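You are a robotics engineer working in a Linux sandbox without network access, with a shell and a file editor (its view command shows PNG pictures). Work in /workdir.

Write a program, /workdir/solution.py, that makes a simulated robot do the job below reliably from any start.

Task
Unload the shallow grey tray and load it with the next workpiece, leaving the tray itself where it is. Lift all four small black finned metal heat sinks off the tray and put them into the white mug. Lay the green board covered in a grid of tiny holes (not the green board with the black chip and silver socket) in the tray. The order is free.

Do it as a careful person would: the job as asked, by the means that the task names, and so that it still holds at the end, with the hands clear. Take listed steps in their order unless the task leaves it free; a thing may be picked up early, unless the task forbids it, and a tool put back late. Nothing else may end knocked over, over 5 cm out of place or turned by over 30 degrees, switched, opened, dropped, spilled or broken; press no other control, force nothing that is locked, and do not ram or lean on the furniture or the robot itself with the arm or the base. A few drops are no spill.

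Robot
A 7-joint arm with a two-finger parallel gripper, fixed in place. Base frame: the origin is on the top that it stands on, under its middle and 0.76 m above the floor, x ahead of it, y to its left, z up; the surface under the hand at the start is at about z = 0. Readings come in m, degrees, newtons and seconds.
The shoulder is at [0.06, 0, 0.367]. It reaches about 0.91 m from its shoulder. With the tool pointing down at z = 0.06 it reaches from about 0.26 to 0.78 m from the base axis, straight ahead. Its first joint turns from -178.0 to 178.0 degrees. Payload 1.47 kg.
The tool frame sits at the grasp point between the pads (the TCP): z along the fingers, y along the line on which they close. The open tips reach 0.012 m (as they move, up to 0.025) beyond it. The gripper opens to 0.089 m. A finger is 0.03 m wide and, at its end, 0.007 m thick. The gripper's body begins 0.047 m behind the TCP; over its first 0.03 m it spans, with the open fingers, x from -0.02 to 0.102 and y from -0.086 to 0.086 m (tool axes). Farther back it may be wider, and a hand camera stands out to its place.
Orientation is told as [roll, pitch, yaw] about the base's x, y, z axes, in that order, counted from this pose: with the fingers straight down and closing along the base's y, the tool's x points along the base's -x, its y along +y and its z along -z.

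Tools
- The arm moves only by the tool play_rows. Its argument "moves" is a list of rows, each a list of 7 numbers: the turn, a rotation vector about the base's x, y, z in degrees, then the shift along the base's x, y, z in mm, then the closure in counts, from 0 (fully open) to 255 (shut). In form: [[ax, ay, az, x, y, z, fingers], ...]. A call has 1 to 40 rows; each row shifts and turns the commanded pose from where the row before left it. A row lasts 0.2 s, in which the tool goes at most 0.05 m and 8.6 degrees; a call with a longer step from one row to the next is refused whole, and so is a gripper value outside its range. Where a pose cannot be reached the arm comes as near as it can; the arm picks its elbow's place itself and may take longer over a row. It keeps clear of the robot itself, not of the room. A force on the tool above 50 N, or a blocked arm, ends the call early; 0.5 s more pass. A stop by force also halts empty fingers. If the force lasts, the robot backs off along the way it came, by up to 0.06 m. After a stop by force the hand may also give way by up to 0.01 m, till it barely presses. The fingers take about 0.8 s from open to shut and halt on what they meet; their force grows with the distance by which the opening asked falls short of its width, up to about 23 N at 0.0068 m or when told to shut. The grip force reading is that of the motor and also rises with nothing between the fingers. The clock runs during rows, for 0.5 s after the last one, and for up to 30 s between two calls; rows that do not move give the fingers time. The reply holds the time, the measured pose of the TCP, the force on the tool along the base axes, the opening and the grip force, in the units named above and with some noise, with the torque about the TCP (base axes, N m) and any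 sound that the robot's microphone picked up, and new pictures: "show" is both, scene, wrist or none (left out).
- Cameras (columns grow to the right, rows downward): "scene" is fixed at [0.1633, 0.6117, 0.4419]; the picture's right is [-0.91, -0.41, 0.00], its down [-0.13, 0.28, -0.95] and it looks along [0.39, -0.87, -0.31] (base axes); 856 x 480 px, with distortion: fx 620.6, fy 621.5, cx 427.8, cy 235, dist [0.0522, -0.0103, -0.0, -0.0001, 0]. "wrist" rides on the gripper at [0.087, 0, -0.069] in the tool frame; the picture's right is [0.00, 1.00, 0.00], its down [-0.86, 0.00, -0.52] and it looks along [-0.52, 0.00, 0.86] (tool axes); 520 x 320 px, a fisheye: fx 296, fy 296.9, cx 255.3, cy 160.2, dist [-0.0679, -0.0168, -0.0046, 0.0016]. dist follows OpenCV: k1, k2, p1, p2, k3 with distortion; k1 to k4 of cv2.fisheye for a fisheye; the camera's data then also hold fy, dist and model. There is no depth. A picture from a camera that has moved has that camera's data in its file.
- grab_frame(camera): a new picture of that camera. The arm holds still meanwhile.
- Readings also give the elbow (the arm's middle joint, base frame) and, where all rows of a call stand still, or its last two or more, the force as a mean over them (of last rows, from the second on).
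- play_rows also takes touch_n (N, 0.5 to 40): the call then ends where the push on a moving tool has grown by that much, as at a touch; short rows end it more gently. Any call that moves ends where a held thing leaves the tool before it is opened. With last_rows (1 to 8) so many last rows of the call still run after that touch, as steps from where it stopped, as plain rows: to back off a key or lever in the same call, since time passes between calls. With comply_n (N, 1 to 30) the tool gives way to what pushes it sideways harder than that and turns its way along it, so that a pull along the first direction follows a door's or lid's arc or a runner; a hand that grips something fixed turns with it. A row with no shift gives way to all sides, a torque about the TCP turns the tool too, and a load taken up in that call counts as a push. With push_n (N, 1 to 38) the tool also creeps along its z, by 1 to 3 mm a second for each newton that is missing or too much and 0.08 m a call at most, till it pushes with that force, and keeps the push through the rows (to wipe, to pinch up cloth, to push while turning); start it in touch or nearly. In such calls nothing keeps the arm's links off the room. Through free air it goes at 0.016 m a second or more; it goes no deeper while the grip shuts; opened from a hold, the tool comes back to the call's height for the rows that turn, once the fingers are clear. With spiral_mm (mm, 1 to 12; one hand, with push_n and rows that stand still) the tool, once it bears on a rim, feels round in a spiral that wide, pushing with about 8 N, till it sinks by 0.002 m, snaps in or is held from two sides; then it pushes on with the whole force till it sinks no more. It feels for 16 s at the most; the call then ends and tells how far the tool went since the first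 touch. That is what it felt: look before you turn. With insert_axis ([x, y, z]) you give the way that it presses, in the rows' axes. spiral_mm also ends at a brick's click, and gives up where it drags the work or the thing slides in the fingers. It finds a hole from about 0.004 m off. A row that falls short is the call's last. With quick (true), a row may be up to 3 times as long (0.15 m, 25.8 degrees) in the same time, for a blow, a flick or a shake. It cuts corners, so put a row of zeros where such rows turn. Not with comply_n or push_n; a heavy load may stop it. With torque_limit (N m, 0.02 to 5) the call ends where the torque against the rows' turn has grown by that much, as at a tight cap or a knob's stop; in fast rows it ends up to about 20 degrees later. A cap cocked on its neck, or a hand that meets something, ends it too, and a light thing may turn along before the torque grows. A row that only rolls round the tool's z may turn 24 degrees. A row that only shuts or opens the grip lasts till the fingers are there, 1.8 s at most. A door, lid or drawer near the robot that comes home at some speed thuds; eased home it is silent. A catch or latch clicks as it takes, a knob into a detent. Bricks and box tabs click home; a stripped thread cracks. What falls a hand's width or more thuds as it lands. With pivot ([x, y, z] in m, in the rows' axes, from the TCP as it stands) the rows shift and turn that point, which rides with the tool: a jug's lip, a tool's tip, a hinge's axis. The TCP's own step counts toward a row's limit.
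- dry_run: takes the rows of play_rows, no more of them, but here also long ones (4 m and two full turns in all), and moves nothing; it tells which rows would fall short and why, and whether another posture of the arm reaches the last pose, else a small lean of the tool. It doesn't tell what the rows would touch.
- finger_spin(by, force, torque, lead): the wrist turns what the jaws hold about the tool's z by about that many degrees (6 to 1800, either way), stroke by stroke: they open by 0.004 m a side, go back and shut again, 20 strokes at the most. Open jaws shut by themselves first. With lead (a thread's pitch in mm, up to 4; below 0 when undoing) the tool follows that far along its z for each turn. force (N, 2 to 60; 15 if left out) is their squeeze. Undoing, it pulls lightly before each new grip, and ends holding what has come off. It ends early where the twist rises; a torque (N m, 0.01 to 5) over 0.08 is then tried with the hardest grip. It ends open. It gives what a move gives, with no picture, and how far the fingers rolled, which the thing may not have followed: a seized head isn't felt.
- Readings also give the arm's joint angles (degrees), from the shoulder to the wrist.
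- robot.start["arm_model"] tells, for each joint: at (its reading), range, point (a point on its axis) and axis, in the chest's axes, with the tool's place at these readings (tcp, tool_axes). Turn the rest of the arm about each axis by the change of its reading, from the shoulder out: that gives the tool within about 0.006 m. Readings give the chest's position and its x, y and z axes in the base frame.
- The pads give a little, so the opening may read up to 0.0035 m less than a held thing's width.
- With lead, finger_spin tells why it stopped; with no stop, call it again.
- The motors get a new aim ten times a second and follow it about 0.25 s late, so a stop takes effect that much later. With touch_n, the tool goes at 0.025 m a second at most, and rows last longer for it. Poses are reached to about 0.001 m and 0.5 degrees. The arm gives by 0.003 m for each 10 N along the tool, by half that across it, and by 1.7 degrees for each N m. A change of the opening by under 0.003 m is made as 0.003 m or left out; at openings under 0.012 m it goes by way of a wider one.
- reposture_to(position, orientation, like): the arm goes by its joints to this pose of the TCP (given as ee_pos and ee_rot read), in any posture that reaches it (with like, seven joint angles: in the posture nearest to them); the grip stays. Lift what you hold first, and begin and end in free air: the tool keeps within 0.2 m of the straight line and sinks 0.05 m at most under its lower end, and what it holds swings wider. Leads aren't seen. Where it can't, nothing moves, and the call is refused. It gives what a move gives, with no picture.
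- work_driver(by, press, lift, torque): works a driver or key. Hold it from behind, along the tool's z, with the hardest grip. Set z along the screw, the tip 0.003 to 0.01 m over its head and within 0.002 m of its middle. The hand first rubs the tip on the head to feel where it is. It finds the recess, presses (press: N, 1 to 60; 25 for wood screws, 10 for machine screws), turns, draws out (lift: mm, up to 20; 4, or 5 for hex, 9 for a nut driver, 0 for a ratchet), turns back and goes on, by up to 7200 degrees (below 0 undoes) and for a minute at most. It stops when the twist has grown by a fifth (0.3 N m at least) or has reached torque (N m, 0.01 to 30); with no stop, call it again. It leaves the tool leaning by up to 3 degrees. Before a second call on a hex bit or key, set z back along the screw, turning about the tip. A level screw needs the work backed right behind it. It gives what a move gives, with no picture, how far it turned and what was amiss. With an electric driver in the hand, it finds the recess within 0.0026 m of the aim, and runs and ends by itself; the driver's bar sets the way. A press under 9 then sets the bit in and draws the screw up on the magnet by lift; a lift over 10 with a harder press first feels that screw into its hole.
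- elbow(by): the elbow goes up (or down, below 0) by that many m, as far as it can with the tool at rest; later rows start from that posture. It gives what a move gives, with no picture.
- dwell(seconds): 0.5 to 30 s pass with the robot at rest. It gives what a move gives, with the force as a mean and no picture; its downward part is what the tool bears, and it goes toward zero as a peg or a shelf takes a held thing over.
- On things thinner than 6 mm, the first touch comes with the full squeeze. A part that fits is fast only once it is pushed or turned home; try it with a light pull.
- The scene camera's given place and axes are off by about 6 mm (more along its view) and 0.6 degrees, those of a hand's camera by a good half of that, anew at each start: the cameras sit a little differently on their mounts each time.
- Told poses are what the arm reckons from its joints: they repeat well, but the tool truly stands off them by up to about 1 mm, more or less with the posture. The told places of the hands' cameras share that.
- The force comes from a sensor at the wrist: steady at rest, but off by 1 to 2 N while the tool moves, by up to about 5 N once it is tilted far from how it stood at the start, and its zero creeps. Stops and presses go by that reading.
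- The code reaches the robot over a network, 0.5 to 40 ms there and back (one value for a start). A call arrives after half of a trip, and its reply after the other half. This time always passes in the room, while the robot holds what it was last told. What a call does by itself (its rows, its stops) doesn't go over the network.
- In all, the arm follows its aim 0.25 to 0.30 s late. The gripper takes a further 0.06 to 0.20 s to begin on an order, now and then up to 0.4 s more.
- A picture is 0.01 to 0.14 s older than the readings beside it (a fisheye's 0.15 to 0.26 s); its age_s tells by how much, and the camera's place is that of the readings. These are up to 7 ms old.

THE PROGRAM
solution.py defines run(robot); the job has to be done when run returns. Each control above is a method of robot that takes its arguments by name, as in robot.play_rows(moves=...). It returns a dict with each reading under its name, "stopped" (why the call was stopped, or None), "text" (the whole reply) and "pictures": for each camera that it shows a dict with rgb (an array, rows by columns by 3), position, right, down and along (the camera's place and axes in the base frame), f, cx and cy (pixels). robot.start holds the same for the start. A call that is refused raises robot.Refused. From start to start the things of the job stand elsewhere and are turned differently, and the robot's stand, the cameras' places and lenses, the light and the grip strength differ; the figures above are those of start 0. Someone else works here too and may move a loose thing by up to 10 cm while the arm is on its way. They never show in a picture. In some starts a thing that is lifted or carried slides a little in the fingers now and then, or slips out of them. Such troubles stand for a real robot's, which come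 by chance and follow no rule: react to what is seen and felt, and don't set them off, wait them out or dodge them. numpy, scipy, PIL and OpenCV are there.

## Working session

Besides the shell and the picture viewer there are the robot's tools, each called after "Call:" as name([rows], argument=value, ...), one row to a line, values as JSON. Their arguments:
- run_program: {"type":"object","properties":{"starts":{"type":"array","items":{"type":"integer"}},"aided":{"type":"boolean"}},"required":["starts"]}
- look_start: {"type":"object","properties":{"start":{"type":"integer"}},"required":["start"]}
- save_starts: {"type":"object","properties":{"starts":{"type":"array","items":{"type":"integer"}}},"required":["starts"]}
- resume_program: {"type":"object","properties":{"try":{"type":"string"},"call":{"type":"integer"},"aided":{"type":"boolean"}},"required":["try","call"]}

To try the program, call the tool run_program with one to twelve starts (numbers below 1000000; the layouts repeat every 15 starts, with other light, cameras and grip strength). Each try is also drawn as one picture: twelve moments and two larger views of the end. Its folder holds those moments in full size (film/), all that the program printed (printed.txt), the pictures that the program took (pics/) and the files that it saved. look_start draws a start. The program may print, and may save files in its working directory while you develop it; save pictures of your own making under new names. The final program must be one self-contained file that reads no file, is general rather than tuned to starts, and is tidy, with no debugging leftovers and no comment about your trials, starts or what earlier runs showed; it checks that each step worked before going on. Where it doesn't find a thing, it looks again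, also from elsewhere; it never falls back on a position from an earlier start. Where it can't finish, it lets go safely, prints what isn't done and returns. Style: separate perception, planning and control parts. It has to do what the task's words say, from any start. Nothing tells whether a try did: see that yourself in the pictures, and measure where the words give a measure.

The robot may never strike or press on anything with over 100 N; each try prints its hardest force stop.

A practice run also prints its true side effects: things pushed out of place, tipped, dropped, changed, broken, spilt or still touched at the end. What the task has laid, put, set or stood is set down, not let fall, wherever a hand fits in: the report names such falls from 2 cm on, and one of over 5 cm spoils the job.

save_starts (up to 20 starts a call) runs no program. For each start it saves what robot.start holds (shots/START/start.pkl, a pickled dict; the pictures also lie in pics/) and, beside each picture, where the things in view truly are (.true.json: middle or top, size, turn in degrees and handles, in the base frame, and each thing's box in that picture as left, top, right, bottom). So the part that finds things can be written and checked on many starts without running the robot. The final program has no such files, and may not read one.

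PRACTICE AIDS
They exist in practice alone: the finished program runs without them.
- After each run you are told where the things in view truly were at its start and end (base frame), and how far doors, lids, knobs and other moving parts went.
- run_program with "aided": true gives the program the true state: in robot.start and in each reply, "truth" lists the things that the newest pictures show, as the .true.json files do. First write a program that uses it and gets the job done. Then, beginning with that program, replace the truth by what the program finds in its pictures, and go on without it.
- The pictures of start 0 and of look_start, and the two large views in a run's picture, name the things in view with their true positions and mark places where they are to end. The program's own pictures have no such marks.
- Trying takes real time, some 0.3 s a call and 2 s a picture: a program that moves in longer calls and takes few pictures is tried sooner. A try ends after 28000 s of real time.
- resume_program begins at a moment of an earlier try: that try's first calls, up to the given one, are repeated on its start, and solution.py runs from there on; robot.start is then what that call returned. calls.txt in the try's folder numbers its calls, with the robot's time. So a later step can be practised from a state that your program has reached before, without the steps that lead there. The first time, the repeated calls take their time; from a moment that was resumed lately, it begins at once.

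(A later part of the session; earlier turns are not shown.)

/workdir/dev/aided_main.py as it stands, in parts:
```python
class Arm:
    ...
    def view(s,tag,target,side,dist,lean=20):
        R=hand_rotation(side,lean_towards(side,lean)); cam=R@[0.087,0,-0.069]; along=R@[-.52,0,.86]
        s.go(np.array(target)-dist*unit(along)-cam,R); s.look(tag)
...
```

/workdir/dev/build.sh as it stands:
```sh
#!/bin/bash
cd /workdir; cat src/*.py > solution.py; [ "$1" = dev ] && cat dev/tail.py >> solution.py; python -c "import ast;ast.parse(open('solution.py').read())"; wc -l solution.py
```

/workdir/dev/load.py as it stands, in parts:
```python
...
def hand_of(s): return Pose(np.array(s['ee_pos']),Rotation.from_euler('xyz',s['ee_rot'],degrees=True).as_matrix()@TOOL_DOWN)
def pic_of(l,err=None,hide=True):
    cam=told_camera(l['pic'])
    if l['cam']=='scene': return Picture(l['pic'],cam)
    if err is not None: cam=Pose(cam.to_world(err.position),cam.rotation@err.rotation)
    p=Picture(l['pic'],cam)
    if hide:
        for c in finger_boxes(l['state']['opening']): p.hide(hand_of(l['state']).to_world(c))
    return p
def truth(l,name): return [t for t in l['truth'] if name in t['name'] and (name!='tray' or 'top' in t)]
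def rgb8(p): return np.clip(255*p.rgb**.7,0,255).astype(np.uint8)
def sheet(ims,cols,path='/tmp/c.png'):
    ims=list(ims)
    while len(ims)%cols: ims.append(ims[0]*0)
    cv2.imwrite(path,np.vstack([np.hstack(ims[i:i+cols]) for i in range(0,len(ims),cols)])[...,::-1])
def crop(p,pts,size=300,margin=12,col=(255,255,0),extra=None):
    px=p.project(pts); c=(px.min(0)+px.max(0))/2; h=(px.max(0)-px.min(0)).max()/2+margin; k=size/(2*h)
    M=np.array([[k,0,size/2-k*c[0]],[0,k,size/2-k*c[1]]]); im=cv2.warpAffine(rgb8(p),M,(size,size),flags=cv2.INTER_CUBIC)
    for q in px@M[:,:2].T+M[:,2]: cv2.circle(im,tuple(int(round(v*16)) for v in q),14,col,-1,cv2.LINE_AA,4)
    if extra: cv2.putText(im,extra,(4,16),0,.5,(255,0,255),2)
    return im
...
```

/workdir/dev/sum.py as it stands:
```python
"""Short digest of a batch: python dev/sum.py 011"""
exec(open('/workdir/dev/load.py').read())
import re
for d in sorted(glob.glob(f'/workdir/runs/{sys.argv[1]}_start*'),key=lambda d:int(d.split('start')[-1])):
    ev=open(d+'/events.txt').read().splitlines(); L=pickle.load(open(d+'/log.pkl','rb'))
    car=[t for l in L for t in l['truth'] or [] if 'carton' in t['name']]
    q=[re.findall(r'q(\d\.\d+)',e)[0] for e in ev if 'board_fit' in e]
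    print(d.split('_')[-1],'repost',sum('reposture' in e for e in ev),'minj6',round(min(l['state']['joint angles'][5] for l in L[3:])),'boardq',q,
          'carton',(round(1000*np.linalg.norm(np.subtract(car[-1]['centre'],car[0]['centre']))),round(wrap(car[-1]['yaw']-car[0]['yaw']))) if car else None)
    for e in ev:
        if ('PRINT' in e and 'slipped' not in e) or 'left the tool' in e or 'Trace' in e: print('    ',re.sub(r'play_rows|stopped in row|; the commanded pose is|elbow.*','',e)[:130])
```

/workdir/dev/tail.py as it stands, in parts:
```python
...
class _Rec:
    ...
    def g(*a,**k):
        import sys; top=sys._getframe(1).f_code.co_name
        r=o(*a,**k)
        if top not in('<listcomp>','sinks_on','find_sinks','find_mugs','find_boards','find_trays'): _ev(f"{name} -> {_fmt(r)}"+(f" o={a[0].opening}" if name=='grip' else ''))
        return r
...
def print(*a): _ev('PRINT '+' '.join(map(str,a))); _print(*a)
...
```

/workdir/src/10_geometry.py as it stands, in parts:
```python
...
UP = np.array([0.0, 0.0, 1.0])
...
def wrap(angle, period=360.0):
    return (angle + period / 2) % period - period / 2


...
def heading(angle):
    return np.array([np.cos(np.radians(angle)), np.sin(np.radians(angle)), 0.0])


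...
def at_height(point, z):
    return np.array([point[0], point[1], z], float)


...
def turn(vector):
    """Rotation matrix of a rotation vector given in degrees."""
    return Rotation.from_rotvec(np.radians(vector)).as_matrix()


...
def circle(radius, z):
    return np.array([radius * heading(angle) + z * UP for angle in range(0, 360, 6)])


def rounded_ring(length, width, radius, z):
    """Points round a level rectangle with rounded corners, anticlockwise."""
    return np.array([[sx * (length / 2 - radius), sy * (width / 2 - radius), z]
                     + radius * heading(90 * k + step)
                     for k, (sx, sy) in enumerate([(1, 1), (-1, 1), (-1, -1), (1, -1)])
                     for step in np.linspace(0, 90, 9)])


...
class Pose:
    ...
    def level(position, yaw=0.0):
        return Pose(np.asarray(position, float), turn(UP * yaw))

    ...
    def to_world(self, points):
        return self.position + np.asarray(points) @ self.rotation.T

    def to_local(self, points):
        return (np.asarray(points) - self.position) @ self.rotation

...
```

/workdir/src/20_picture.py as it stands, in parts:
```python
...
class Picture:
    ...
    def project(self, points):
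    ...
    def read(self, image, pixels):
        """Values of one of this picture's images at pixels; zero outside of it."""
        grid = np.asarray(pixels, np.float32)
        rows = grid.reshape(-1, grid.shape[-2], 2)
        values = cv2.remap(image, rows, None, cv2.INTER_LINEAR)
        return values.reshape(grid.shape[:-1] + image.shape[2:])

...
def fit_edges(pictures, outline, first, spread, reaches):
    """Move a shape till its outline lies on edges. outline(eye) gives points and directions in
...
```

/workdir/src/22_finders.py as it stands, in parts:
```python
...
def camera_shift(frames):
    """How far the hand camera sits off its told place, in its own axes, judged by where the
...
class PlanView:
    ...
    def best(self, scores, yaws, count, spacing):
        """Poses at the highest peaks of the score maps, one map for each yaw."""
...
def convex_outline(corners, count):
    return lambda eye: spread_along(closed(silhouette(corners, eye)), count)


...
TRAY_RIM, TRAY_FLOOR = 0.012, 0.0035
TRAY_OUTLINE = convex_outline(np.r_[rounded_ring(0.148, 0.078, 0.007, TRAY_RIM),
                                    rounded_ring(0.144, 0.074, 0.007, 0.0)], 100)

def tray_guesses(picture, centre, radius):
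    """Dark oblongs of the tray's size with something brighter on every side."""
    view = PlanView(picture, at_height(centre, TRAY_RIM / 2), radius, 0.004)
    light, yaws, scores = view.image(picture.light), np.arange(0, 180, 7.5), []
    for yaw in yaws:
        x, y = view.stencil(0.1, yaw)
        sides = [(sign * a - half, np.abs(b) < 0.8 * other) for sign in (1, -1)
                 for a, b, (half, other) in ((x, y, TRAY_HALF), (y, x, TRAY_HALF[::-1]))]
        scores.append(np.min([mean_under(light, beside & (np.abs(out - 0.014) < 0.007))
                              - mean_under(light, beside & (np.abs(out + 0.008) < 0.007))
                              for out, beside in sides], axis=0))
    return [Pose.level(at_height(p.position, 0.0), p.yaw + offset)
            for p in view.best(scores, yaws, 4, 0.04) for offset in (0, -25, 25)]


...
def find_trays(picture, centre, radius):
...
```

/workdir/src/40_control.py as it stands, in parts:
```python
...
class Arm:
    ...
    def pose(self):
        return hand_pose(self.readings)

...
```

```bash
cd /workdir && tail -n 14 runs/011_start30/events.txt | head -9 | cut -c1-150
cat >> dev/load.py <<'E'
def run_logs(*pats):
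    for pat in pats:
        for d in sorted(glob.glob(f'/workdir/runs/{pat}')):
            L=pickle.load(open(d+'/log.pkl','rb')); W=[l for l in L if l['cam']=='wrist']
            for k in range(3,len(W)):
                s=camera_shift([(l['pic'],hand_of(l['state'])) for l in W[:k] if l['state']['opening']>0.088])
                if s is not None: break
            yield d.split('/')[-1],L,Pose.level(s)
def true_tray(l):
    T=truth(l,'tray'); return Pose.level(at_height(T[0]['top'],0),T[0]['yaw']) if T else None
E
cat > /tmp/trayeval.py <<'E'
exec(open('/workdir/dev/load.py').read())
R={}
t0=time.time()
for nm,L,err in run_logs('009*','010_start1[1-4]','011*'):
    for i,l in enumerate(L):
        if l['tag'] not in('look_at_tray','lay_board') or i<4: continue
        T=true_tray(l)
        if T is None: continue
        p=pic_of(l,err); F=find_trays(p,T.position,0.2)
        if not F: print('none',nm,i,l['tag']); continue
        e=1000*(F[0].position-T.position)@turn(UP*(wrap(T.yaw+90,180)))
        R.setdefault(l['tag'],[]).append([*e[:2],wrap(F[0].yaw-T.yaw,180)])
        if np.abs(e).max()>4: print(nm,i,l['tag'],e)
for k,v in R.items(): print(k,len(v),np.mean(v,0),np.std(v,0),np.abs(v).max(0))
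print(time.time()-t0)
E
python /tmp/trayeval.py
```

```text
[113 t158 p23] untried -> G(P(0.7711,-0.0251,0.0375 y104 t1) o0.014 c0.37)
[116 t165 p23] feel -> 0.0007
[117 t166 p23] grip -> True o=0.0024
[122 t172 p24] find_trays -> [P(0.4270,-0.0117,0.0000 y90 t0)]
[125 t179 p24] play_rows stopped in row 15: the force on the tool changed by as much as was ask at [ 0.402 -0.012  0.035] o=0.0024 elbow [0.22 0.09 0.
[125 t179 p24] feel -> 0.0091
[131 t188 p24] reposture_to  at [ 0.453 -0.012  0.16 ] o=0.0883 elbow [0.12 0.12 0.64]
[133 t189 p25] find_trays -> [P(0.4278,-0.0090,0.0000 y90 t0)]
[133 t189 p25] board_fit -> F(P(0.4222,-0.0104,0.0083 y-0 t0) q0.67 v1.00)
none 009_start1 25 lay_board
none 009_start1 26 lay_board
none 009_start2 25 lay_board
011_start5 11 look_at_tray [  2.47  -13.888   0.   ]
011_start5 26 lay_board [ 0.883 11.149  0.   ]
look_at_tray 73 [ 1.853 -0.607 -0.085] [0.614 1.809 0.366] [ 3.286 13.888  1.001]
lay_board 15 [ 0.882 -0.226 -0.27 ] [1.549 3.444 0.518] [ 2.999 11.149  1.393]
25.360354900360107
```

```bash
cd /workdir && cat > /tmp/a.py <<'E'
exec(open('/workdir/dev/load.py').read())
ims=[]
for d,i in (('009_start1',25),('009_start2',25),('011_start5',26),('011_start30',24)):
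    nm,L,err=next(run_logs(d)); l=L[i]; p=pic_of(l,err); T=true_tray(l)
    im=rgb8(p)
    for q in p.project(T.to_world(TRAY_OUTLINE(T.to_local(p.camera.position))[0])): cv2.circle(im,tuple(int(round(v*16)) for v in q),12,(255,255,0),-1,cv2.LINE_AA,4)
    ims.append(im)
    f=fit_edges([p],TRAY_OUTLINE,T,[0.015,0.015,0,0,0,10],(12,8,5,3,2)); print(d,f.quality,f.visible,f.pose.position-T.position,[g.position-T.position for g in tray_guesses(p,T.position,0.2)[::3]][:2])
sheet(ims,2)
E
python /tmp/a.py
```

```text
009_start1 0.6363636363636364 0.99 [0.002 0.001 0.   ] [array([0.168, 0.06 , 0.   ]), array([ 0.012, -0.004,  0.   ])]
009_start2 0.5638297872340425 0.94 [-0.    -0.002  0.   ] [array([ 0.136, -0.064,  0.   ]), array([ 0.004, -0.012,  0.   ])]
011_start5 0.6770833333333334 0.96 [ 0.001 -0.     0.   ] [array([0.176, 0.044, 0.   ]), array([ 0.024, -0.168,  0.   ])]
011_start30 0.5319148936170213 0.94 [-0.003 -0.002  0.   ] [array([ 0.136, -0.052,  0.   ]), array([ 0.   , -0.012,  0.   ])]
```

View /tmp/c.png

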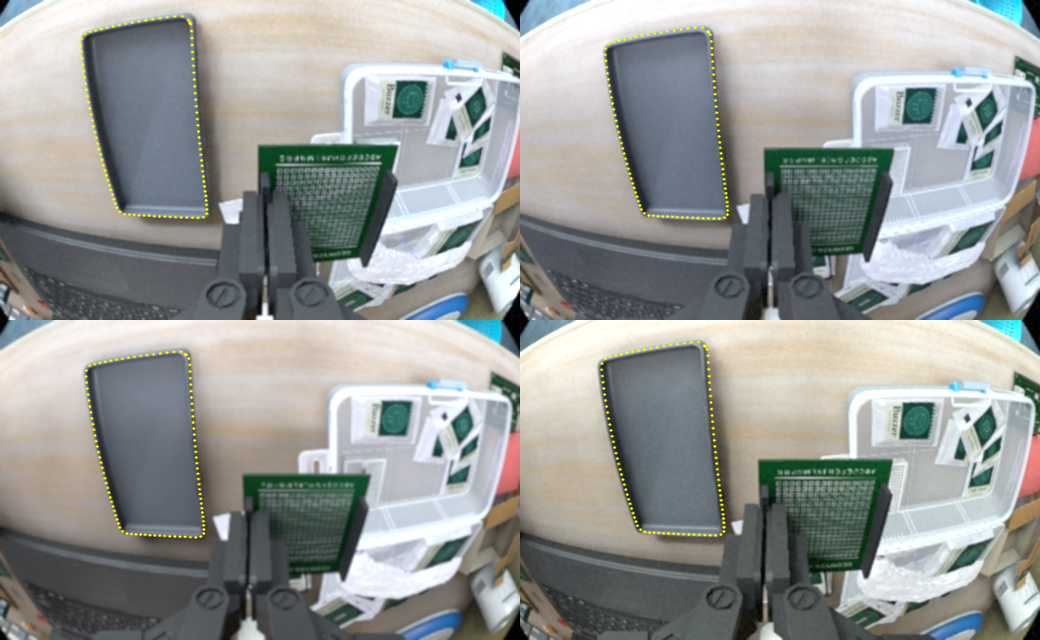

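```bash
cd /workdir && cat > /tmp/a.py <<'E'
exec(open('/workdir/dev/load.py').read())
P=[]
for nm,L,err in run_logs('009*','010_start1[0-6]','011*'):
    seen={}
    for i,l in enumerate(L):
        if l['tag'] not in('look_at_tray','lay_board','measure_camera') or seen.get(l['tag'],0)>=(2 if l['tag']=='look_at_tray' else 1): continue
        T=true_tray(l)
        if T is None: continue
        seen[l['tag']]=seen.get(l['tag'],0)+1
        P.append((l['tag'],pic_of(l,err),Pose.level(T.position,wrap(T.yaw+90,180)+90)))
print(len(P))
def test(rl,rw,fl,fw,fz=0.0,rz=0.012,r=0.007):
    O=convex_outline(np.r_[rounded_ring(rl,rw,r,rz),rounded_ring(fl,fw,r,fz)],100); out={}
    for tag,p,T in P:
        f=fit_edges([p],O,T,[0.015,0.015,0,0,0,10],(5,3,2)); e=1000*T.to_local(f.pose.position)
        out.setdefault(tag,[]).append([f.quality,e[0],e[1]])
    print((rl,rw,fl,fw,fz,rz),*[f"{k[:4]} q{np.mean(v,0)[0]:.2f}/{np.min(v,0)[0]:.2f} b{np.mean(v,0)[1]:.1f},{np.mean(v,0)[2]:.1f} s{np.std(v,0)[1]:.1f},{np.std(v,0)[2]:.1f} |" for k,v in out.items()])
test(.148,.078,.144,.074)
test(.148,.078,.148,.078)
test(.148,.078,.150,.080)
test(.147,.077,.150,.080)
test(.148,.078,.152,.082)
test(.146,.076,.150,.080)
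test(.149,.079,.150,.080)
test(.148,.078,.150,.080,rz=0.010)
E
python /tmp/a.py
```

```text
63
(0.148, 0.078, 0.144, 0.074, 0.0, 0.012) look q0.81/0.77 b-0.5,-2.0 s0.9,0.7 | meas q0.79/0.75 b-0.8,-1.9 s0.9,0.8 | lay_ q0.69/0.51 b-1.1,-0.7 s1.2,1.3 |
(0.148, 0.078, 0.148, 0.078, 0.0, 0.012) look q0.80/0.74 b-0.6,-0.4 s0.9,0.6 | meas q0.81/0.76 b-0.8,-0.3 s0.9,0.8 | lay_ q0.80/0.71 b-1.1,0.2 s1.3,1.0 |
(0.148, 0.078, 0.15, 0.08, 0.0, 0.012) look q0.70/0.52 b-0.6,0.5 s0.9,0.6 | meas q0.72/0.57 b-0.8,0.7 s0.8,0.8 | lay_ q0.76/0.66 b-1.7,0.7 s1.3,1.0 |
(0.147, 0.077, 0.15, 0.08, 0.0, 0.012) look q0.81/0.72 b-0.0,0.5 s0.8,0.6 | meas q0.81/0.72 b-0.2,0.7 s0.9,0.8 | lay_ q0.76/0.69 b-1.6,1.0 s1.2,1.0 |
(0.148, 0.078, 0.152, 0.082, 0.0, 0.012) look q0.54/0.49 b-0.6,1.5 s0.9,0.6 | meas q0.62/0.54 b-0.8,1.8 s0.9,0.8 | lay_ q0.67/0.57 b-2.2,0.8 s1.2,1.1 |
(0.146, 0.076, 0.15, 0.08, 0.0, 0.012) look q0.91/0.82 b0.5,0.6 s0.9,0.6 | meas q0.83/0.78 b0.3,0.7 s0.8,0.8 | lay_ q0.78/0.71 b-1.4,1.2 s0.9,1.0 |
(0.149, 0.079, 0.15, 0.08, 0.0, 0.012) look q0.60/0.50 b-1.1,0.5 s0.9,0.6 | meas q0.64/0.54 b-1.3,0.7 s0.8,0.8 | lay_ q0.72/0.58 b-1.7,0.3 s1.3,1.0 |
(0.148, 0.078, 0.15, 0.08, 0.0, 0.01) look q0.85/0.79 b0.2,0.7 s0.8,0.6 | meas q0.81/0.77 b0.3,0.8 s0.8,0.8 | lay_ q0.80/0.70 b-1.5,1.4 s1.2,1.1 |
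```

```bash
cd /workdir && sed -i '/^test(/d' /tmp/a.py && cat >> /tmp/a.py <<'E'
test(.146,.076,.148,.078)
test(.147,.077,.148,.078)
test(.146,.076,.147,.078,r=0.005)
test(.146,.077,.147,.079)
test(.147,.078,.147,.078,rz=0.0105)
E
python /tmp/a.py
```

```text
63
(0.146, 0.076, 0.148, 0.078, 0.0, 0.012) look q0.91/0.84 b0.5,-0.1 s0.9,0.7 | meas q0.87/0.81 b0.4,-0.0 s0.7,0.8 | lay_ q0.78/0.69 b-1.1,0.7 s1.3,1.1 |
(0.147, 0.077, 0.148, 0.078, 0.0, 0.012) look q0.83/0.79 b0.0,-0.3 s0.9,0.6 | meas q0.80/0.78 b-0.2,-0.2 s0.8,0.8 | lay_ q0.79/0.71 b-1.1,0.5 s1.3,1.1 |
(0.146, 0.076, 0.147, 0.078, 0.0, 0.012) look q0.89/0.82 b0.5,-0.1 s0.9,0.7 | meas q0.87/0.83 b0.3,-0.0 s0.7,0.8 | lay_ q0.77/0.69 b-1.4,0.7 s1.2,1.1 |
(0.146, 0.077, 0.147, 0.079, 0.0, 0.012) look q0.90/0.80 b0.5,0.1 s0.9,0.6 | meas q0.86/0.81 b0.4,0.2 s0.7,0.8 | lay_ q0.77/0.68 b-1.4,0.7 s1.2,1.0 |
(0.147, 0.078, 0.147, 0.078, 0.0, 0.0105) look q0.89/0.83 b0.5,-0.1 s0.9,0.6 | meas q0.85/0.78 b0.6,-0.0 s0.7,0.8 | lay_ q0.77/0.70 b-1.4,0.7 s1.2,1.1 |
```

```bash
cd /workdir && cat > dev/sub.py <<'E'
def sub(p,*pairs):
    s=open(p).read()
    for a,b in zip(pairs[::2],pairs[1::2]):
        assert s.count(a)==1,(p,s.count(a),a)
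        s=s.replace(a,b)
    open(p,'w').write(s)
E
cat > dev/inject.sh <<'E'
#!/bin/bash
# inject.sh "(1,3,5,7)" "(1,)" seed [sinkspan] [boardspan]
cd /workdir; sed -i "s/^_DROPS=.*/_DROPS=dict(sink=$1,board=$2); _SPAN=dict(sink=${4:-(0.03,0.40)},board=${5:-(0.03,0.48)}); _SEED=$3; _AFTER=False/" dev/tail.py; dev/build.sh dev
E
chmod +x dev/inject.sh
python - <<'E'
exec(open('dev/sub.py').read())
sub('src/22_finders.py','rounded_ring(0.148, 0.078, 0.007, TRAY_RIM)','rounded_ring(0.146, 0.076, 0.007, TRAY_RIM)','rounded_ring(0.144, 0.074, 0.007, 0.0)','rounded_ring(0.148, 0.078, 0.007, 0.0)',
'''    return [Pose.level(at_height(p.position, 0.0), p.yaw + offset)
            for p in view.best(scores, yaws, 4, 0.04) for offset in (0, -25, 25)]''',
'''    return [Pose.level(at_height(p.position + shift * heading(p.yaw), 0.0), p.yaw + angle)
            for p in view.best(scores, yaws, 4, 0.04)
            for shift, angle in ((0, 0), (0, -25), (0, 25), (-0.014, 0), (0.014, 0))]''')
E
python /tmp/trayeval.py; dev/inject.sh "(1,3,5,7)" "(1,)" 1
```

```text
009_start1 25 lay_board [148.669 -90.304   0.   ]
look_at_tray 73 [-0.02   0.665  0.006] [0.621 0.918 0.316] [1.311 2.4   0.927]
lay_board 18 [ 7.827 -6.427 -0.161] [34.18  20.413  0.421] [148.669  90.304   0.891]
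26.650599241256714
1346 solution.py
```

Call:
run_program(starts=[2,3,4,0,7], aided=true)

```text
start 2: the program ran to its end; ended at 331 s after 218 calls; force stops 0; side effects: proto board was dropped, not set down; picture: runs/012_start2/film.png
truly, at the start (base frame, m): heat sink middle [0.53, 0.043, 0.012], turned -180.0 degrees; mug middle [0.646, -0.269, 0.048], turned -30.0 degrees; heat sink middle [0.53, 0.008, 0.012], turned -180.0 degrees; heat sink middle [0.53, -0.028, 0.012], turned -180.0 degrees; heat sink middle [0.53, -0.063, 0.012], turned -180.0 degrees; perforated prototyping board middle [0.897, -0.02, 0.013], turned -171.0 degrees; grey battery tray top [0.53, -0.01, 0.003], turned -90.0 degrees; blue case latch middle [0.735, 0.051, 0.036], turned to 24.0 degrees (shut 0.0, open 168.0); white mini breadboard middle [0.693, -0.042, 0.006], turned -177.0 degrees; jumper wire bag middle [0.756, -0.098, 0.023], turned -173.0 degrees; clear parts case middle [0.733, -0.014, 0.019], turned -173.0 degrees; micro servo bag middle [0.787, -0.103, 0.032], turned -91.0 degrees; buzzer bag middle [0.706, 0.011, 0.006], turned -87.0 degrees; usb lead bag middle [0.762, -0.127, 0.027], turned -173.0 degrees; battery holder bag middle [0.626, -0.125, 0.008], turned 13.0 degrees; parts case lid middle [0.756, -0.13, 0.015], turned to 191.4 degrees (shut 0.0, open 194.0)
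truly, at the end (base frame, m): heat sink middle [0.588, -0.201, 0.008], turned -48.0 degrees; mug middle [0.646, -0.269, 0.048], turned -30.0 degrees; heat sink middle [0.61, -0.19, 0.017], turned 159.0 degrees; perforated prototyping board middle [0.605, -0.025, 0.007], turned 165.0 degrees; grey battery tray top [0.53, -0.01, 0.003], turned -90.0 degrees; white mini breadboard middle [0.696, -0.039, 0.006], turned -177.0 degrees; buzzer bag middle [0.703, 0.014, 0.006], turned -86.0 degrees; battery holder bag middle [0.626, -0.122, 0.008], turned 12.0 degrees; grey battery tray middle [0.53, -0.01, 0.006], turned -90.0 degrees; clear parts case middle [0.733, -0.014, 0.019], turned -173.0 degrees; blue case latch middle [0.735, 0.051, 0.036], turned to 24.0 degrees (shut 0.0, open 168.0); jumper wire bag middle [0.756, -0.098, 0.023], turned -173.0 degrees; tilt sensor bag middle [0.759, -0.004, 0.004], turned 86.0 degrees; usb lead bag middle [0.762, -0.127, 0.027], turned -173.0 degrees; parts case lid middle [0.757, -0.13, 0.015], turned to 191.4 degrees (shut 0.0, open 194.0); micro servo bag middle [0.787, -0.103, 0.032], turned -91.0 degrees
truly, parts that move: blue case latch turns from 0 (shut) to 168 (open) degrees: 24 at the start, 24 to 24 on the way, 24 at the end; parts case lid turns from 0 (shut) to 194 (open) degrees: 191.4 at the start, 191.4 to 191.4 on the way, 191.4 at the end
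Setback: it slipped out of the fingers.
Setback: it slipped out of the fingers.
Setback: it slipped out of the fingers.
Setback: it slipped out of the fingers.
Setback: the grasp missed.
Setback: the grasp missed.
Setback: the grasp missed.
Setback: the grasp missed.
Not done: only 2 of 4 heat sinks are known to be in the mug.
Not done: the perforated board is not in the tray.

start 3: the program ran to its end; ended at 426 s after 300 calls; force stops 0; side effects: none; picture: runs/012_start3/film.png
truly, at the start (base frame, m): heat sink middle [0.309, 0.37, 0.012], turned -135.0 degrees; mug middle [0.611, 0.231, 0.048], turned 15.0 degrees; heat sink middle [0.334, 0.345, 0.012], turned -135.0 degrees; heat sink middle [0.359, 0.32, 0.012], turned -135.0 degrees; heat sink middle [0.384, 0.295, 0.012], turned -135.0 degrees; perforated prototyping board middle [0.613, 0.585, 0.013], turned -126.0 degrees; grey battery tray top [0.346, 0.332, 0.003], turned -45.0 degrees; grey battery tray middle [0.346, 0.332, 0.006], turned -45.0 degrees
truly, at the end (base frame, m): heat sink middle [0.39, 0.333, 0.016], turned -136.0 degrees; mug middle [0.611, 0.231, 0.048], turned 15.0 degrees; heat sink middle [0.364, 0.325, 0.012], turned -136.0 degrees; heat sink middle [0.388, 0.3, 0.012], turned -134.0 degrees; perforated prototyping board middle [0.392, 0.397, 0.007], turned -137.0 degrees; grey battery tray top [0.352, 0.338, 0.003], turned -46.0 degrees; grey battery tray middle [0.352, 0.338, 0.006], turned -46.0 degrees; white mini breadboard middle [0.485, 0.425, 0.006], turned -132.0 degrees; buzzer bag middle [0.456, 0.472, 0.006], turned -42.0 degrees; battery holder bag middle [0.497, 0.32, 0.008], turned 56.0 degrees; blue case latch middle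 [0.449, 0.52, 0.036], turned to 24.0 degrees (shut 0.0, open 168.0); clear parts case middle [0.493, 0.473, 0.019], turned -128.0 degrees; tilt sensor bag middle [0.504, 0.499, 0.004], turned 131.0 degrees; jumper wire bag middle [0.569, 0.43, 0.023], turned -128.0 degrees; push button bag middle [0.504, 0.53, 0.006], turned -6.0 degrees; usb lead bag middle [0.593, 0.413, 0.027], turned -128.0 degrees
truly, parts that move: blue case latch turns from 0 (shut) to 168 (open) degrees: 24 at the start, 24 to 24 on the way, 24 at the end; parts case lid turns from 0 (shut) to 194 (open) degrees: 191.4 at the start, 191.4 to 191.4 on the way, 191.4 at the end
Setback: it slipped out of the fingers.
Setback: the heat sink is no longer where it was seen.
Setback: the grasp missed.
Setback: the grasp missed.
Setback: the grasp missed.
Setback: the grasp missed.
Setback: the grasp missed.
Setback: the grasp missed.
Setback: the grasp missed.
Setback: the grasp missed.
Setback: the grasp missed.
Setback: the grasp missed.
Setback: the grasp missed.
Setback: it slipped out of the fingers.
Setback: the grasp missed.
Setback: the grasp missed.
Setback: the grasp missed.
Setback: the grasp missed.
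Setback: the grasp missed.
Not done: only 1 of 4 heat sinks are known to be in the mug.
Not done: the perforated board is not in the tray.

start 4: the program ran to its end; ended at 307 s after 215 calls; force stops 0; side effects: none; picture: runs/012_start4/film.png
truly, at the start (base frame, m): heat sink middle [0.53, 0.043, 0.012], turned 180.0 degrees; mug middle [0.645, -0.269, 0.048], turned -30.0 degrees; heat sink middle [0.53, 0.008, 0.012], turned 180.0 degrees; heat sink middle [0.53, -0.028, 0.012], turned 180.0 degrees; heat sink middle [0.53, -0.063, 0.012], turned 180.0 degrees; perforated prototyping board middle [0.897, -0.021, 0.013], turned -172.0 degrees; grey battery tray top [0.53, -0.01, 0.003], turned -90.0 degrees; enter key middle [0.279, -0.247, 0.022], slid to -0.0 (shut 0.0, open 0.002); laptop lid middle [0.393, -0.397, 0.138], turned to 106.0 degrees (shut 0.0, open 125.0); laptop power button middle [0.264, -0.33, 0.022], slid to -0.0 (shut 0.0, open 0.002); transistor bag middle [0.15, -0.207, 0.005]; black laptop middle [0.401, -0.242, 0.011], turned -134.0 degrees; torch middle [0.3, -0.32, 0.58], turned -170.0 degrees; laptop charger mains plug middle [0.17, -0.453, 0.1], turned 180.0 degrees; board power switch middle [0.057, -0.241, 0.022], slid to 0.0 (shut 0.0, open 0.012); red usb stick middle [0.184, -0.366, 0.004], turned -165.0 degrees
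truly, at the end (base frame, m): heat sink middle [0.63, -0.259, 0.063], turned 89.0 degrees; mug middle [0.645, -0.269, 0.048], turned -30.0 degrees; perforated prototyping board middle [0.528, -0.004, 0.011], turned -180.0 degrees; grey battery tray top [0.528, -0.008, 0.003], turned -89.0 degrees; grey battery tray middle [0.528, -0.008, 0.006], turned -89.0 degrees; battery holder bag middle [0.626, -0.126, 0.008], turned 13.0 degrees; white mini breadboard middle [0.693, -0.043, 0.006], turned -177.0 degrees; buzzer bag middle [0.706, 0.01, 0.006], turned -87.0 degrees; blue case latch middle [0.735, 0.05, 0.036], turned to 24.0 degrees (shut 0.0, open 168.0); clear parts case middle [0.733, -0.014, 0.019], turned -173.0 degrees; tilt sensor bag middle [0.759, -0.004, 0.004], turned 86.0 degrees; jumper wire bag middle [0.756, -0.098, 0.023], turned -173.0 degrees; push button bag middle [0.782, 0.018, 0.006], turned -51.0 degrees; usb lead bag middle [0.762, -0.128, 0.027], turned -173.0 degrees; parts case lid middle [0.756, -0.131, 0.015], turned to 191.4 degrees (shut 0.0, open 194.0); micro servo bag middle [0.787, -0.103, 0.032], turned -91.0 degrees
truly, parts that move: enter key slides from 0 (shut) to 2 (open) mm: -0 at the start, -0 to -0 on the way, -0 at the end; laptop lid turns from 0 (shut) to 125 (open) degrees: 106 at the start, 106 to 106 on the way, 106 at the end; laptop power button slides from 0 (shut) to 2 (open) mm: -0 at the start, -0 to -0 on the way, -0 at the end; board power switch slides from 0 (shut) to 12 (open) mm: 0 at the start, 0 to 0 on the way, 0 at the end; blue case latch turns from 0 (shut) to 168 (open) degrees: 24 at the start, 24 to 24 on the way, 24 at the end; parts case lid turns from 0 (shut) to 194 (open) degrees: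 191.4 at the start, 191.4 to 191.4 on the way, 191.4 at the end
Setback: it slipped out of the fingers.
Setback: the heat sink is no longer where it was seen.
Setback: it slipped out of the fingers.
Setback: it slipped out of the fingers.

start 0: the program ran to its end; ended at 458 s after 317 calls; force stops 0; side effects: none; picture: runs/012_start0/film.png
truly, at the start (base frame, m): heat sink middle [0.43, 0.043, 0.012], turned 180.0 degrees; mug middle [0.546, -0.269, 0.048], turned -30.0 degrees; heat sink middle [0.43, 0.008, 0.012], turned 180.0 degrees; heat sink middle [0.43, -0.028, 0.012], turned 180.0 degrees; heat sink middle [0.438, -0.069, 0.012], turned 176.0 degrees; perforated prototyping board middle [0.797, -0.02, 0.013], turned -171.0 degrees; grey battery tray top [0.43, -0.01, 0.003], turned -90.0 degrees; micro servo bag middle [0.687, -0.103, 0.032], turned -91.0 degrees; jumper wire bag middle [0.656, -0.098, 0.023], turned -173.0 degrees; usb lead bag middle [0.662, -0.127, 0.027], turned -173.0 degrees; blue case latch middle [0.635, 0.051, 0.036], turned to 24.0 degrees (shut 0.0, open 168.0); clear parts case middle [0.633, -0.014, 0.019], turned -173.0 degrees; parts case lid middle [0.656, -0.13, 0.015], turned to 191.4 degrees (shut 0.0, open 194.0); light sensor bag middle [0.7, -0.035, 0.004], turned 6.0 degrees; temperature sensor bag middle [0.701, -0.008, 0.006], turned 32.0 degrees; tilt sensor bag middle [0.659, -0.004, 0.004], turned 86.0 degrees
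truly, at the end (base frame, m): mug middle [0.546, -0.269, 0.048], turned -31.0 degrees; heat sink middle [0.466, -0.111, 0.008], turned -169.0 degrees; heat sink middle [0.47, -0.124, 0.028], turned -165.0 degrees; perforated prototyping board middle [0.5, 0.022, 0.007], turned -2.0 degrees; grey battery tray top [0.429, -0.014, 0.003], turned -90.0 degrees; grey battery tray middle [0.429, -0.014, 0.006], turned -90.0 degrees; battery holder bag middle [0.528, -0.125, 0.008], turned 12.0 degrees; white mini breadboard middle [0.593, -0.043, 0.006], turned -176.0 degrees; buzzer bag middle [0.606, 0.011, 0.006], turned -87.0 degrees; blue case latch middle [0.635, 0.051, 0.036], turned to 24.0 degrees (shut 0.0, open 168.0); black laptop middle [0.301, -0.242, 0.011], turned -134.0 degrees; clear parts case middle [0.633, -0.014, 0.019], turned -173.0 degrees; jumper wire bag middle [0.656, -0.098, 0.023], turned -173.0 degrees; tilt sensor bag middle [0.659, -0.004, 0.004], turned 86.0 degrees; 220 ohm resistor bag middle [0.606, -0.2, 0.02], turned -131.0 degrees; usb lead bag middle [0.662, -0.127, 0.027], turned -173.0 degrees
truly, parts that move: blue case latch turns from 0 (shut) to 168 (open) degrees: 24 at the start, 24 to 24 on the way, 24 at the end; parts case lid turns from 0 (shut) to 194 (open) degrees: 191.4 at the start, 191.4 to 191.4 on the way, 191.4 at the end; brown box flap turns from 0 (shut) to 150 (open) degrees: -0 at the start, -0 to -0 on the way, -0 at the end
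Setback: it slipped out of the fingers.
Setback: the heat sink is no longer where it was seen.
Setback: it slipped out of the fingers.
Setback: it slipped out of the fingers.
Setback: the grasp missed.
Setback: it slipped out of the fingers.
Setback: the perforated board was not found.
Setback: the perforated board was not found.
Setback: the perforated board was not found.
Setback: the perforated board was not found.
Setback: the perforated board was not found.
Not done: only 2 of 4 heat sinks are known to be in the mug.
Not done: the perforated board is not in the tray.

start 7: the program ran to its end; ended at 772 s after 526 calls; force stops 0; side effects: none; picture: runs/012_start7/film.png
truly, at the start (base frame, m): heat sink middle [0.309, 0.37, 0.012], turned -135.0 degrees; mug middle [0.611, 0.231, 0.048], turned 15.0 degrees; heat sink middle [0.334, 0.345, 0.012], turned -135.0 degrees; heat sink middle [0.359, 0.32, 0.012], turned -135.0 degrees; heat sink middle [0.384, 0.295, 0.012], turned -135.0 degrees; perforated prototyping board middle [0.613, 0.585, 0.013], turned -126.0 degrees; grey battery tray top [0.346, 0.332, 0.003], turned -45.0 degrees; grey battery tray middle [0.346, 0.332, 0.006], turned -45.0 degrees; battery holder bag middle [0.496, 0.319, 0.008], turned 58.0 degrees; black laptop middle [0.419, 0.077, 0.011], turned -89.0 degrees; white mini breadboard middle [0.484, 0.425, 0.006], turned -131.0 degrees; buzzer bag middle [0.456, 0.472, 0.006], turned -42.0 degrees; blue case latch middle [0.448, 0.52, 0.036], turned to 24.0 degrees (shut 0.0, open 168.0); clear parts case middle [0.493, 0.473, 0.019], turned -128.0 degrees; enter key middle [0.337, -0.012, 0.022], slid to -0.0 (shut 0.0, open 0.002); jumper wire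 bag middle [0.568, 0.43, 0.023], turned -128.0 degrees
truly, at the end (base frame, m): heat sink middle [0.522, 0.231, 0.012], turned -3.0 degrees; mug middle [0.612, 0.231, 0.048], turned 15.0 degrees; heat sink middle [0.6, 0.22, 0.047], turned -130.0 degrees; perforated prototyping board middle [0.595, 0.601, 0.011], turned 54.0 degrees; grey battery tray top [0.346, 0.332, 0.003], turned -45.0 degrees; grey battery tray middle [0.346, 0.332, 0.006], turned -45.0 degrees; battery holder bag middle [0.495, 0.32, 0.008], turned 57.0 degrees; white mini breadboard middle [0.484, 0.425, 0.006], turned -131.0 degrees; buzzer bag middle [0.456, 0.472, 0.006], turned -42.0 degrees; blue case latch middle [0.448, 0.52, 0.036], turned to 24.0 degrees (shut 0.0, open 168.0); black laptop middle [0.419, 0.077, 0.011], turned -89.0 degrees; clear parts case middle [0.493, 0.473, 0.019], turned -128.0 degrees; jumper wire bag middle [0.568, 0.43, 0.023], turned -128.0 degrees; tilt sensor bag middle [0.504, 0.499, 0.004], turned 131.0 degrees; 220 ohm resistor bag middle [0.605, 0.322, 0.02], turned -86.0 degrees; usb lead bag middle [0.593, 0.414, 0.027], turned -128.0 degrees
truly, parts that move: blue case latch turns from 0 (shut) to 168 (open) degrees: 24 at the start, 24 to 24 on the way, 24 at the end; enter key slides from 0 (shut) to 2 (open) mm: -0 at the start, -0 to -0 on the way, -0 at the end; parts case lid turns from 0 (shut) to 194 (open) degrees: 191.4 at the start, 191.4 to 191.4 on the way, 191.4 at the end; laptop lid turns from 0 (shut) to 125 (open) degrees: 106.1 at the start, 106.1 to 106.1 on the way, 106.1 at the end; brown box flap turns from 0 (shut) to 150 (open) degrees: -0 at the start, -0 to -0 on the way, -0 at the end
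Setback: it slipped out of the fingers.
Setback: it slipped out of the fingers.
Setback: the grasp missed.
Setback: the grasp missed.
Setback: the grasp missed.
Setback: the grasp missed.
Setback: the grasp missed.
Setback: the grasp missed.
Setback: the grasp missed.
Setback: the grasp missed.
Setback: the grasp missed.
Setback: it slipped out of the fingers.
Setback: the perforated board was not found.
Setback: the perforated board was not found.
Setback: the perforated board was not found.
Setback: the perforated board was not found.
Setback: the perforated board was not found.
Not done: only 3 of 4 heat sinks are known to be in the mug.
Not done: the perforated board is not in the tray.
```

```bash
cd /workdir && python dev/sum.py 012
```

```text
start0 repost 4 minj6 7 boardq ['0.82'] carton (0, 0)
     [26 t40 p6]  INJECTED the held thing left the tool at [ 0.462 -0.066  0.155] o=0.0 
     [36 t54 p8] PRINT Setback: the heat sink is no longer where it was seen.
     [75 t111 p14]  INJECTED the held thing left the tool at [ 0.473 -0.124  0.155] o=0.0 
     [113 t167 p20]  INJECTED the held thing left the tool at [ 0.482 -0.16   0.155] o=0.0 
     [137 t202 p26] PRINT Setback: the grasp missed.
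     [190 t289 p40]  INJECTED the held thing left the tool at [ 0.506 -0.013  0.115] o=0.0 
     [220 t327 p48] PRINT Setback: the perforated board was not found.
     [243 t357 p55] PRINT Setback: the perforated board was not found.
     [261 t383 p61] PRINT Setback: the perforated board was not found.
     [289 t420 p69] PRINT Setback: the perforated board was not found.
     [317 t458 p77] PRINT Setback: the perforated board was not found.
     [317 t458 p77] PRINT Not done: only 2 of 4 heat sinks are known to be in the mug.
     [317 t458 p77] PRINT Not done: the perforated board is not in the tray.
start2 repost 2 minj6 26 boardq ['0.84', '0.78', '0.77', '0.78', '0.76', '0.78'] carton (0, 0)
     [26 t39 p6]  INJECTED the held thing left the tool at [ 0.629 -0.212  0.156] o=0.0 
     [67 t100 p13]  INJECTED the held thing left the tool at [ 0.608 -0.209  0.154] o=0.0 
     [135 t208 p29]  INJECTED the held thing left the tool at [ 0.675 -0.011  0.114] o=0.0 
     [154 t239 p32]   5: the held thing left the tool  at [ 0.604 -0.009  0.115] o=0.0 
     [170 t262 p35] PRINT Setback: the grasp missed.
     [186 t286 p38] PRINT Setback: the grasp missed.
     [202 t308 p41] PRINT Setback: the grasp missed.
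     [218 t331 p44] PRINT Setback: the grasp missed.
     [218 t331 p44] PRINT Not done: only 2 of 4 heat sinks are known to be in the mug.
     [218 t331 p44] PRINT Not done: the perforated board is not in the tray.
start3 repost 2 minj6 23 boardq ['0.84', '0.79', '0.81', '0.79', '0.79', '0.80'] carton (0, 0)
     [29 t39 p7]  INJECTED the held thing left the tool at [0.409 0.319 0.155] o=0.0 
     [38 t52 p9] PRINT Setback: the heat sink is no longer where it was seen.
     [74 t105 p15] PRINT Setback: the grasp missed.
     [86 t121 p17] PRINT Setback: the grasp missed.
     [98 t135 p19] PRINT Setback: the grasp missed.
     [110 t151 p21] PRINT Setback: the grasp missed.
     [122 t168 p23] PRINT Setback: the grasp missed.
     [134 t186 p25] PRINT Setback: the grasp missed.
     [146 t202 p27] PRINT Setback: the grasp missed.
     [159 t218 p29] PRINT Setback: the grasp missed.
     [171 t236 p31] PRINT Setback: the grasp missed.
     [183 t252 p33] PRINT Setback: the grasp missed.
     [195 t268 p35] PRINT Setback: the grasp missed.
     [217 t303 p39]  INJECTED the held thing left the tool at [0.344 0.33  0.116] o=0.0 
     [234 t327 p42] PRINT Setback: the grasp missed.
     [250 t350 p45] PRINT Setback: the grasp missed.
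     [266 t372 p48] PRINT Setback: the grasp missed.
     [282 t399 p51] PRINT Setback: the grasp missed.
     [300 t426 p54] PRINT Setback: the grasp missed.
     [300 t426 p54] PRINT Not done: only 1 of 4 heat sinks are known to be in the mug.
     [300 t426 p54] PRINT Not done: the perforated board is not in the tray.
start4 repost 1 minj6 26 boardq ['0.84', '0.79', '0.76', '0.42', '0.56', '0.22'] carton (0, 0)
     [26 t38 p6]  INJECTED the held thing left the tool at [ 0.589 -0.12   0.155] o=0.0 
     [59 t86 p12] PRINT Setback: the heat sink is no longer where it was seen.
     [76 t110 p14]  INJECTED the held thing left the tool at [ 0.569 -0.108  0.155] o=0.0 
     [177 t253 p34]  INJECTED the held thing left the tool at [ 0.521 -0.006  0.115] o=0.0 
start7 repost 12 minj6 19 boardq ['0.86'] carton (0, 0)
     [26 t37 p6]  INJECTED the held thing left the tool at [0.547 0.262 0.154] o=0.0 
     [64 t95 p12]  INJECTED the held thing left the tool at [0.567 0.237 0.154] o=0.0 
     [118 t172 p24] PRINT Setback: the grasp missed.
     [179 t261 p38] PRINT Setback: the grasp missed.
     [212 t309 p46] PRINT Setback: the grasp missed.
     [244 t359 p54] PRINT Setback: the grasp missed.
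     [276 t405 p62] PRINT Setback: the grasp missed.
     [308 t456 p70] PRINT Setback: the grasp missed.
     [340 t501 p78] PRINT Setback: the grasp missed.
     [372 t552 p86] PRINT Setback: the grasp missed.
     [404 t601 p94] PRINT Setback: the grasp missed.
     [423 t630 p97]  INJECTED the held thing left the tool at [0.52  0.498 0.11 ] o=0.0 
     [444 t660 p103] PRINT Setback: the perforated board was not found.
     [462 t684 p109] PRINT Setback: the perforated board was not found.
     [480 t708 p115] PRINT Setback: the perforated board was not found.
     [503 t740 p122] PRINT Setback: the perforated board was not found.
     [526 t772 p129] PRINT Setback: the perforated board was not found.
     [526 t772 p129] PRINT Not done: only 3 of 4 heat sinks are known to be in the mug.
     [526 t772 p129] PRINT Not done: the perforated board is not in the tray.
```

```bash
cd /workdir && grep -E "p(3[0-9])\]" runs/012_start2/events.txt | cut -c1-150 | head -32; cat > /tmp/a.py <<'E'
exec(open('/workdir/dev/load.py').read())
ims=[]
for d,idx in (('012_start2',(34,35)),('012_start3',(41,42)),('012_start0',(41,)),('012_start7',(98,))):
    nm,L,err=next(run_logs(d))
    for i in idx:
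        l=L[i]; p=pic_of(l,err); b=truth(l,'perfor')[0]; print(d,i,l['tag'],{k:v for k,v in b.items() if k not in('name','box')})
        ims.append(crop(p,np.array(b['centre'])+circle(0.05,0)[::15],330,10))
sheet(ims,3)
E
python /tmp/a.py
```

```text
[141 t216 p30] find_boards -> [P(0.7369,-0.0170,0.0002 y5 t0)]
[144 t220 p31] find_boards -> [P(0.7376,-0.0174,0.0088 y6 t0)]
[144 t220 p31] untried -> G(P(0.7127,-0.0198,0.0347 y101 t0) o0.014 c-0.25)
[147 t226 p32] board_fit -> F(P(0.7392,-0.0183,0.0129 y5 t11) q0.78 v1.00)
[147 t226 p32] untried -> G(P(0.7137,-0.0252,0.0373 y100 t11) o0.014 c-0.27)
[150 t233 p32] feel -> 0.0026
[151 t234 p32] grip -> True o=0.0026
[154 t239 p32] play_rows stopped in row 5: the held thing left the tool; the commanded pose is  at [ 0.604 -0.009  0.115] o=0.0 elbow [0.26 0.15 0.53]
[154 t239 p32] PRINT Setback: it slipped out of the fingers.
[159 t245 p33] find_boards -> [P(0.6005,-0.0238,-0.0005 y166 t0)]
[163 t250 p34] find_boards -> [P(0.6047,-0.0244,0.0063 y167 t0)]
[163 t250 p34] untried -> G(P(0.6290,-0.0301,0.0322 y72 t0) o0.014 c-1.39)
[166 t255 p35] board_fit -> F(P(0.6052,-0.0244,0.0077 y166 t5) q0.77 v1.00)
[166 t255 p35] untried -> G(P(0.6295,-0.0302,0.0337 y71 t0) o0.014 c-1.39)
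[169 t261 p35] play_rows stopped in row 14: the force on the tool changed by as much as was ask at [ 0.63  -0.03   0.051] o=0.0135 elbow [0.3  0.14 0.
[169 t261 p35] feel -> 0.0173
[170 t262 p35] PRINT Setback: the grasp missed.
[175 t268 p36] find_boards -> [P(0.6005,-0.0239,-0.0001 y166 t0)]
[179 t273 p37] find_boards -> [P(0.6045,-0.0242,0.0063 y167 t0)]
[179 t273 p37] untried -> G(P(0.6288,-0.0299,0.0322 y-108 t0) o0.014 c0.44)
[182 t278 p38] board_fit -> F(P(0.6053,-0.0248,0.0067 y166 t3) q0.78 v1.00)
[182 t278 p38] untried -> G(P(0.6295,-0.0311,0.0326 y-109 t0) o0.014 c0.46)
[185 t284 p38] play_rows stopped in row 13: the force on the tool changed by as much as was ask at [ 0.629 -0.031  0.051] o=0.0135 elbow [0.29 0.18 0.
[185 t284 p38] feel -> 0.0183
[186 t286 p38] PRINT Setback: the grasp missed.
[191 t292 p39] find_boards -> [P(0.6006,-0.0237,0.0003 y166 t0)]
012_start2 34 look_down {'centre': [0.605, -0.025, 0.007], 'size': [0.054, 0.064, 0.013], 'yaw': 165.0, 'tilt': 0, 'foot_top_z': [0.0, 0.013]}
012_start2 35 pick_board {'centre': [0.605, -0.025, 0.007], 'size': [0.054, 0.064, 0.013], 'yaw': 165.0, 'tilt': 0, 'foot_top_z': [0.0, 0.013]}
012_start3 41 look_down {'centre': [0.389, 0.396, 0.007], 'size': [0.054, 0.064, 0.013], 'yaw': -134.0, 'tilt': 0, 'foot_top_z': [0.0, 0.013]}
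012_start3 42 pick_board {'centre': [0.389, 0.396, 0.007], 'size': [0.054, 0.064, 0.013], 'yaw': -134.0, 'tilt': 0, 'foot_top_z': [0.0, 0.013]}
012_start0 41 look_down {'centre': [0.5, 0.022, 0.007], 'size': [0.054, 0.064, 0.013], 'yaw': -2.0, 'tilt': 180, 'foot_top_z': [0.0, 0.013]}
012_start7 98 look_down {'centre': [0.595, 0.601, 0.011], 'size': [0.054, 0.064, 0.013], 'yaw': 54.0, 'tilt': 176, 'foot_top_z': [0.003, 0.02]}
```

View /tmp/c.png

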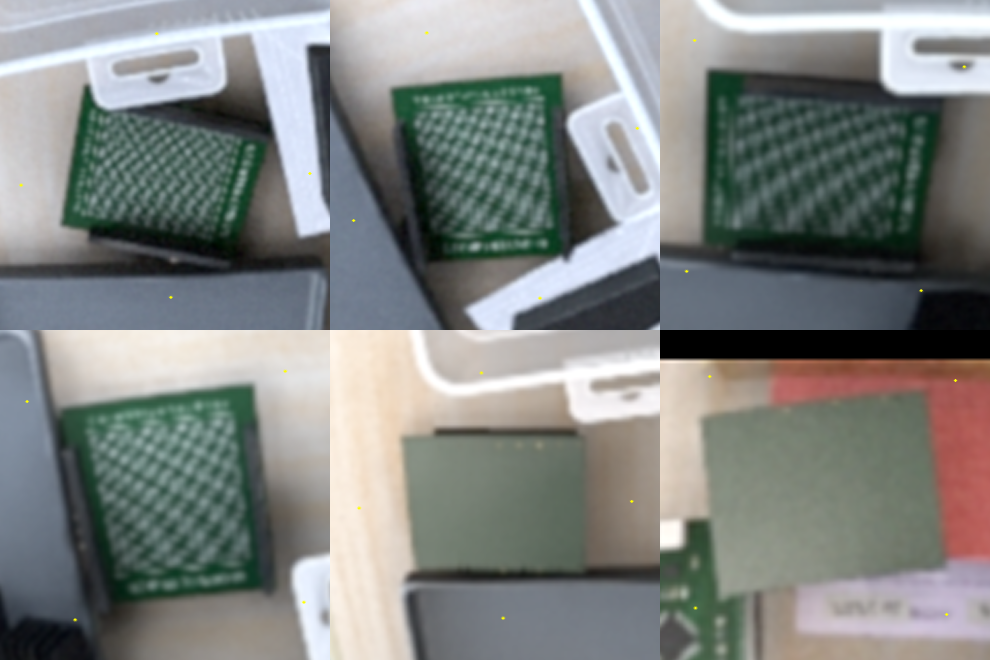

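```bash
cd /workdir && cat > /tmp/a.py <<'E'
exec(open('/workdir/dev/load.py').read())
for d in sorted(glob.glob('runs/009*')+glob.glob('runs/01[012]*')):
    L=pickle.load(open(d+'/log.pkl','rb')); s=[];b=[]
    for l in L:
        h=hand_of(l['state'])
        if l['tag']=='aim_at_mug':
            S=sorted([h.to_local(t['centre']) for t in truth(l,'heat sink')],key=np.linalg.norm)
            if S and np.linalg.norm(S[0])<0.05: s.append(f"{S[0][0]*1000:.0f},{S[0][2]*1000:.0f}")
        if l['tag']=='lay_board':
            for t in truth(l,'perfor'): c=h.to_local(t['centre'])*1000; b.append(f"{c[0]:.0f},{c[2]:.0f} t{t['tilt']} o{l['state']['opening']*1000:.1f} f{l['state']['grip_force']:.0f}")
    print(d[5:],' '.join(s),'|',' ; '.join(b))
E
python /tmp/a.py; tail -n 30 runs/012_start2/calls.txt | head -0; grep -n -E "^ *15[0-5]" runs/012_start2/calls.txt | cut -c1-250
```

```text
009_start0 1,18 1,20 1,21 1,25 | -0,23 t1 o2.4 f20
009_start1 -3,26 1,21 -1,22 -0,23 | 1,23 t1 o2.7 f24 ; 1,23 t2 o2.7 f25 ; 1,23 t2 o2.7 f25
009_start2 -0,20 0,20 -0,21 -0,21 -1,21 | 1,27 t0 o2.3 f25 ; 1,26 t0 o2.3 f25
010_start10 0,19 0,20 2,18 2,20 | 1,25 t1 o2.4 f23
010_start11 -4,25 -1,18 -0,19 -0,18 -0,19 | -0,23 t1 o2.8 f25
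010_start12 3,25 -2,17 -1,18 -2,22 | -0,24 t0 o2.3 f25
010_start13 1,19 -0,20 1,20 -0,19 1,18 | 1,24 t1 o2.3 f24 ; 1,27 t0 o2.3 f25
010_start14 0,18 0,20 0,19 -0,19 | 1,25 t1 o2.3 f24 ; -1,26 t0 o2.3 f25
010_start15 -2,19 -1,18 0,20 -1,27 | 1,23 t0 o2.4 f25 ; 0,24 t1 o2.4 f24 ; 1,24 t0 o2.4 f25 ; 2,26 t0 o2.4 f24
010_start16 1,18 0,21 0,19 -0,22 | 1,24 t0 o2.4 f25
010_start17 -0,24 2,21 2,25 0,22 | 
010_start18 -3,17 -0,23 0,23 -1,29 | 2,28 t3 o2.9 f25 ; -1,26 t0 o2.4 f25
010_start9 0,21 -1,19 -0,23 -0,20 | 0,25 t1 o2.3 f24
011_start17 1,19 1,21 1,21 1,22 | 3,26 t3 o2.3 f25
011_start3 0,20 -1,20 -0,19 1,19 | 0,22 t2 o2.4 f20
011_start30 -3,20 -1,20 -1,22 1,27 | 0,25 t0 o2.4 f23
011_start4 -3,20 -2,21 -2,20 -2,20 | -3,25 t3 o2.4 f19
011_start5 -2,20 -0,25 -0,20 -0,21 | 0,24 t2 o2.6 f24
011_start6 -1,23 -0,19 -0,24 -0,19 | 2,24 t3 o2.4 f25
012_start0 -1,19 -2,20 | 
012_start2 0,20 -0,20 1,25 | 
012_start3 0,20 | -0,23 t1 o2.4 f21
012_start4 -1,23 -1,21 -2,20 -2,23 | -3,24 t3 o2.4 f18 ; 1,24 t3 o2.9 f19
012_start7 -2,20 -0,19 -10,34 | 
150:150 233.1 s play_rows
151:151 234.2 s play_rows
152:152 235.2 s play_rows
153:153 236.9 s play_rows
154:154 238.6 s play_rows
155:155 240.4 s play_rows
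```

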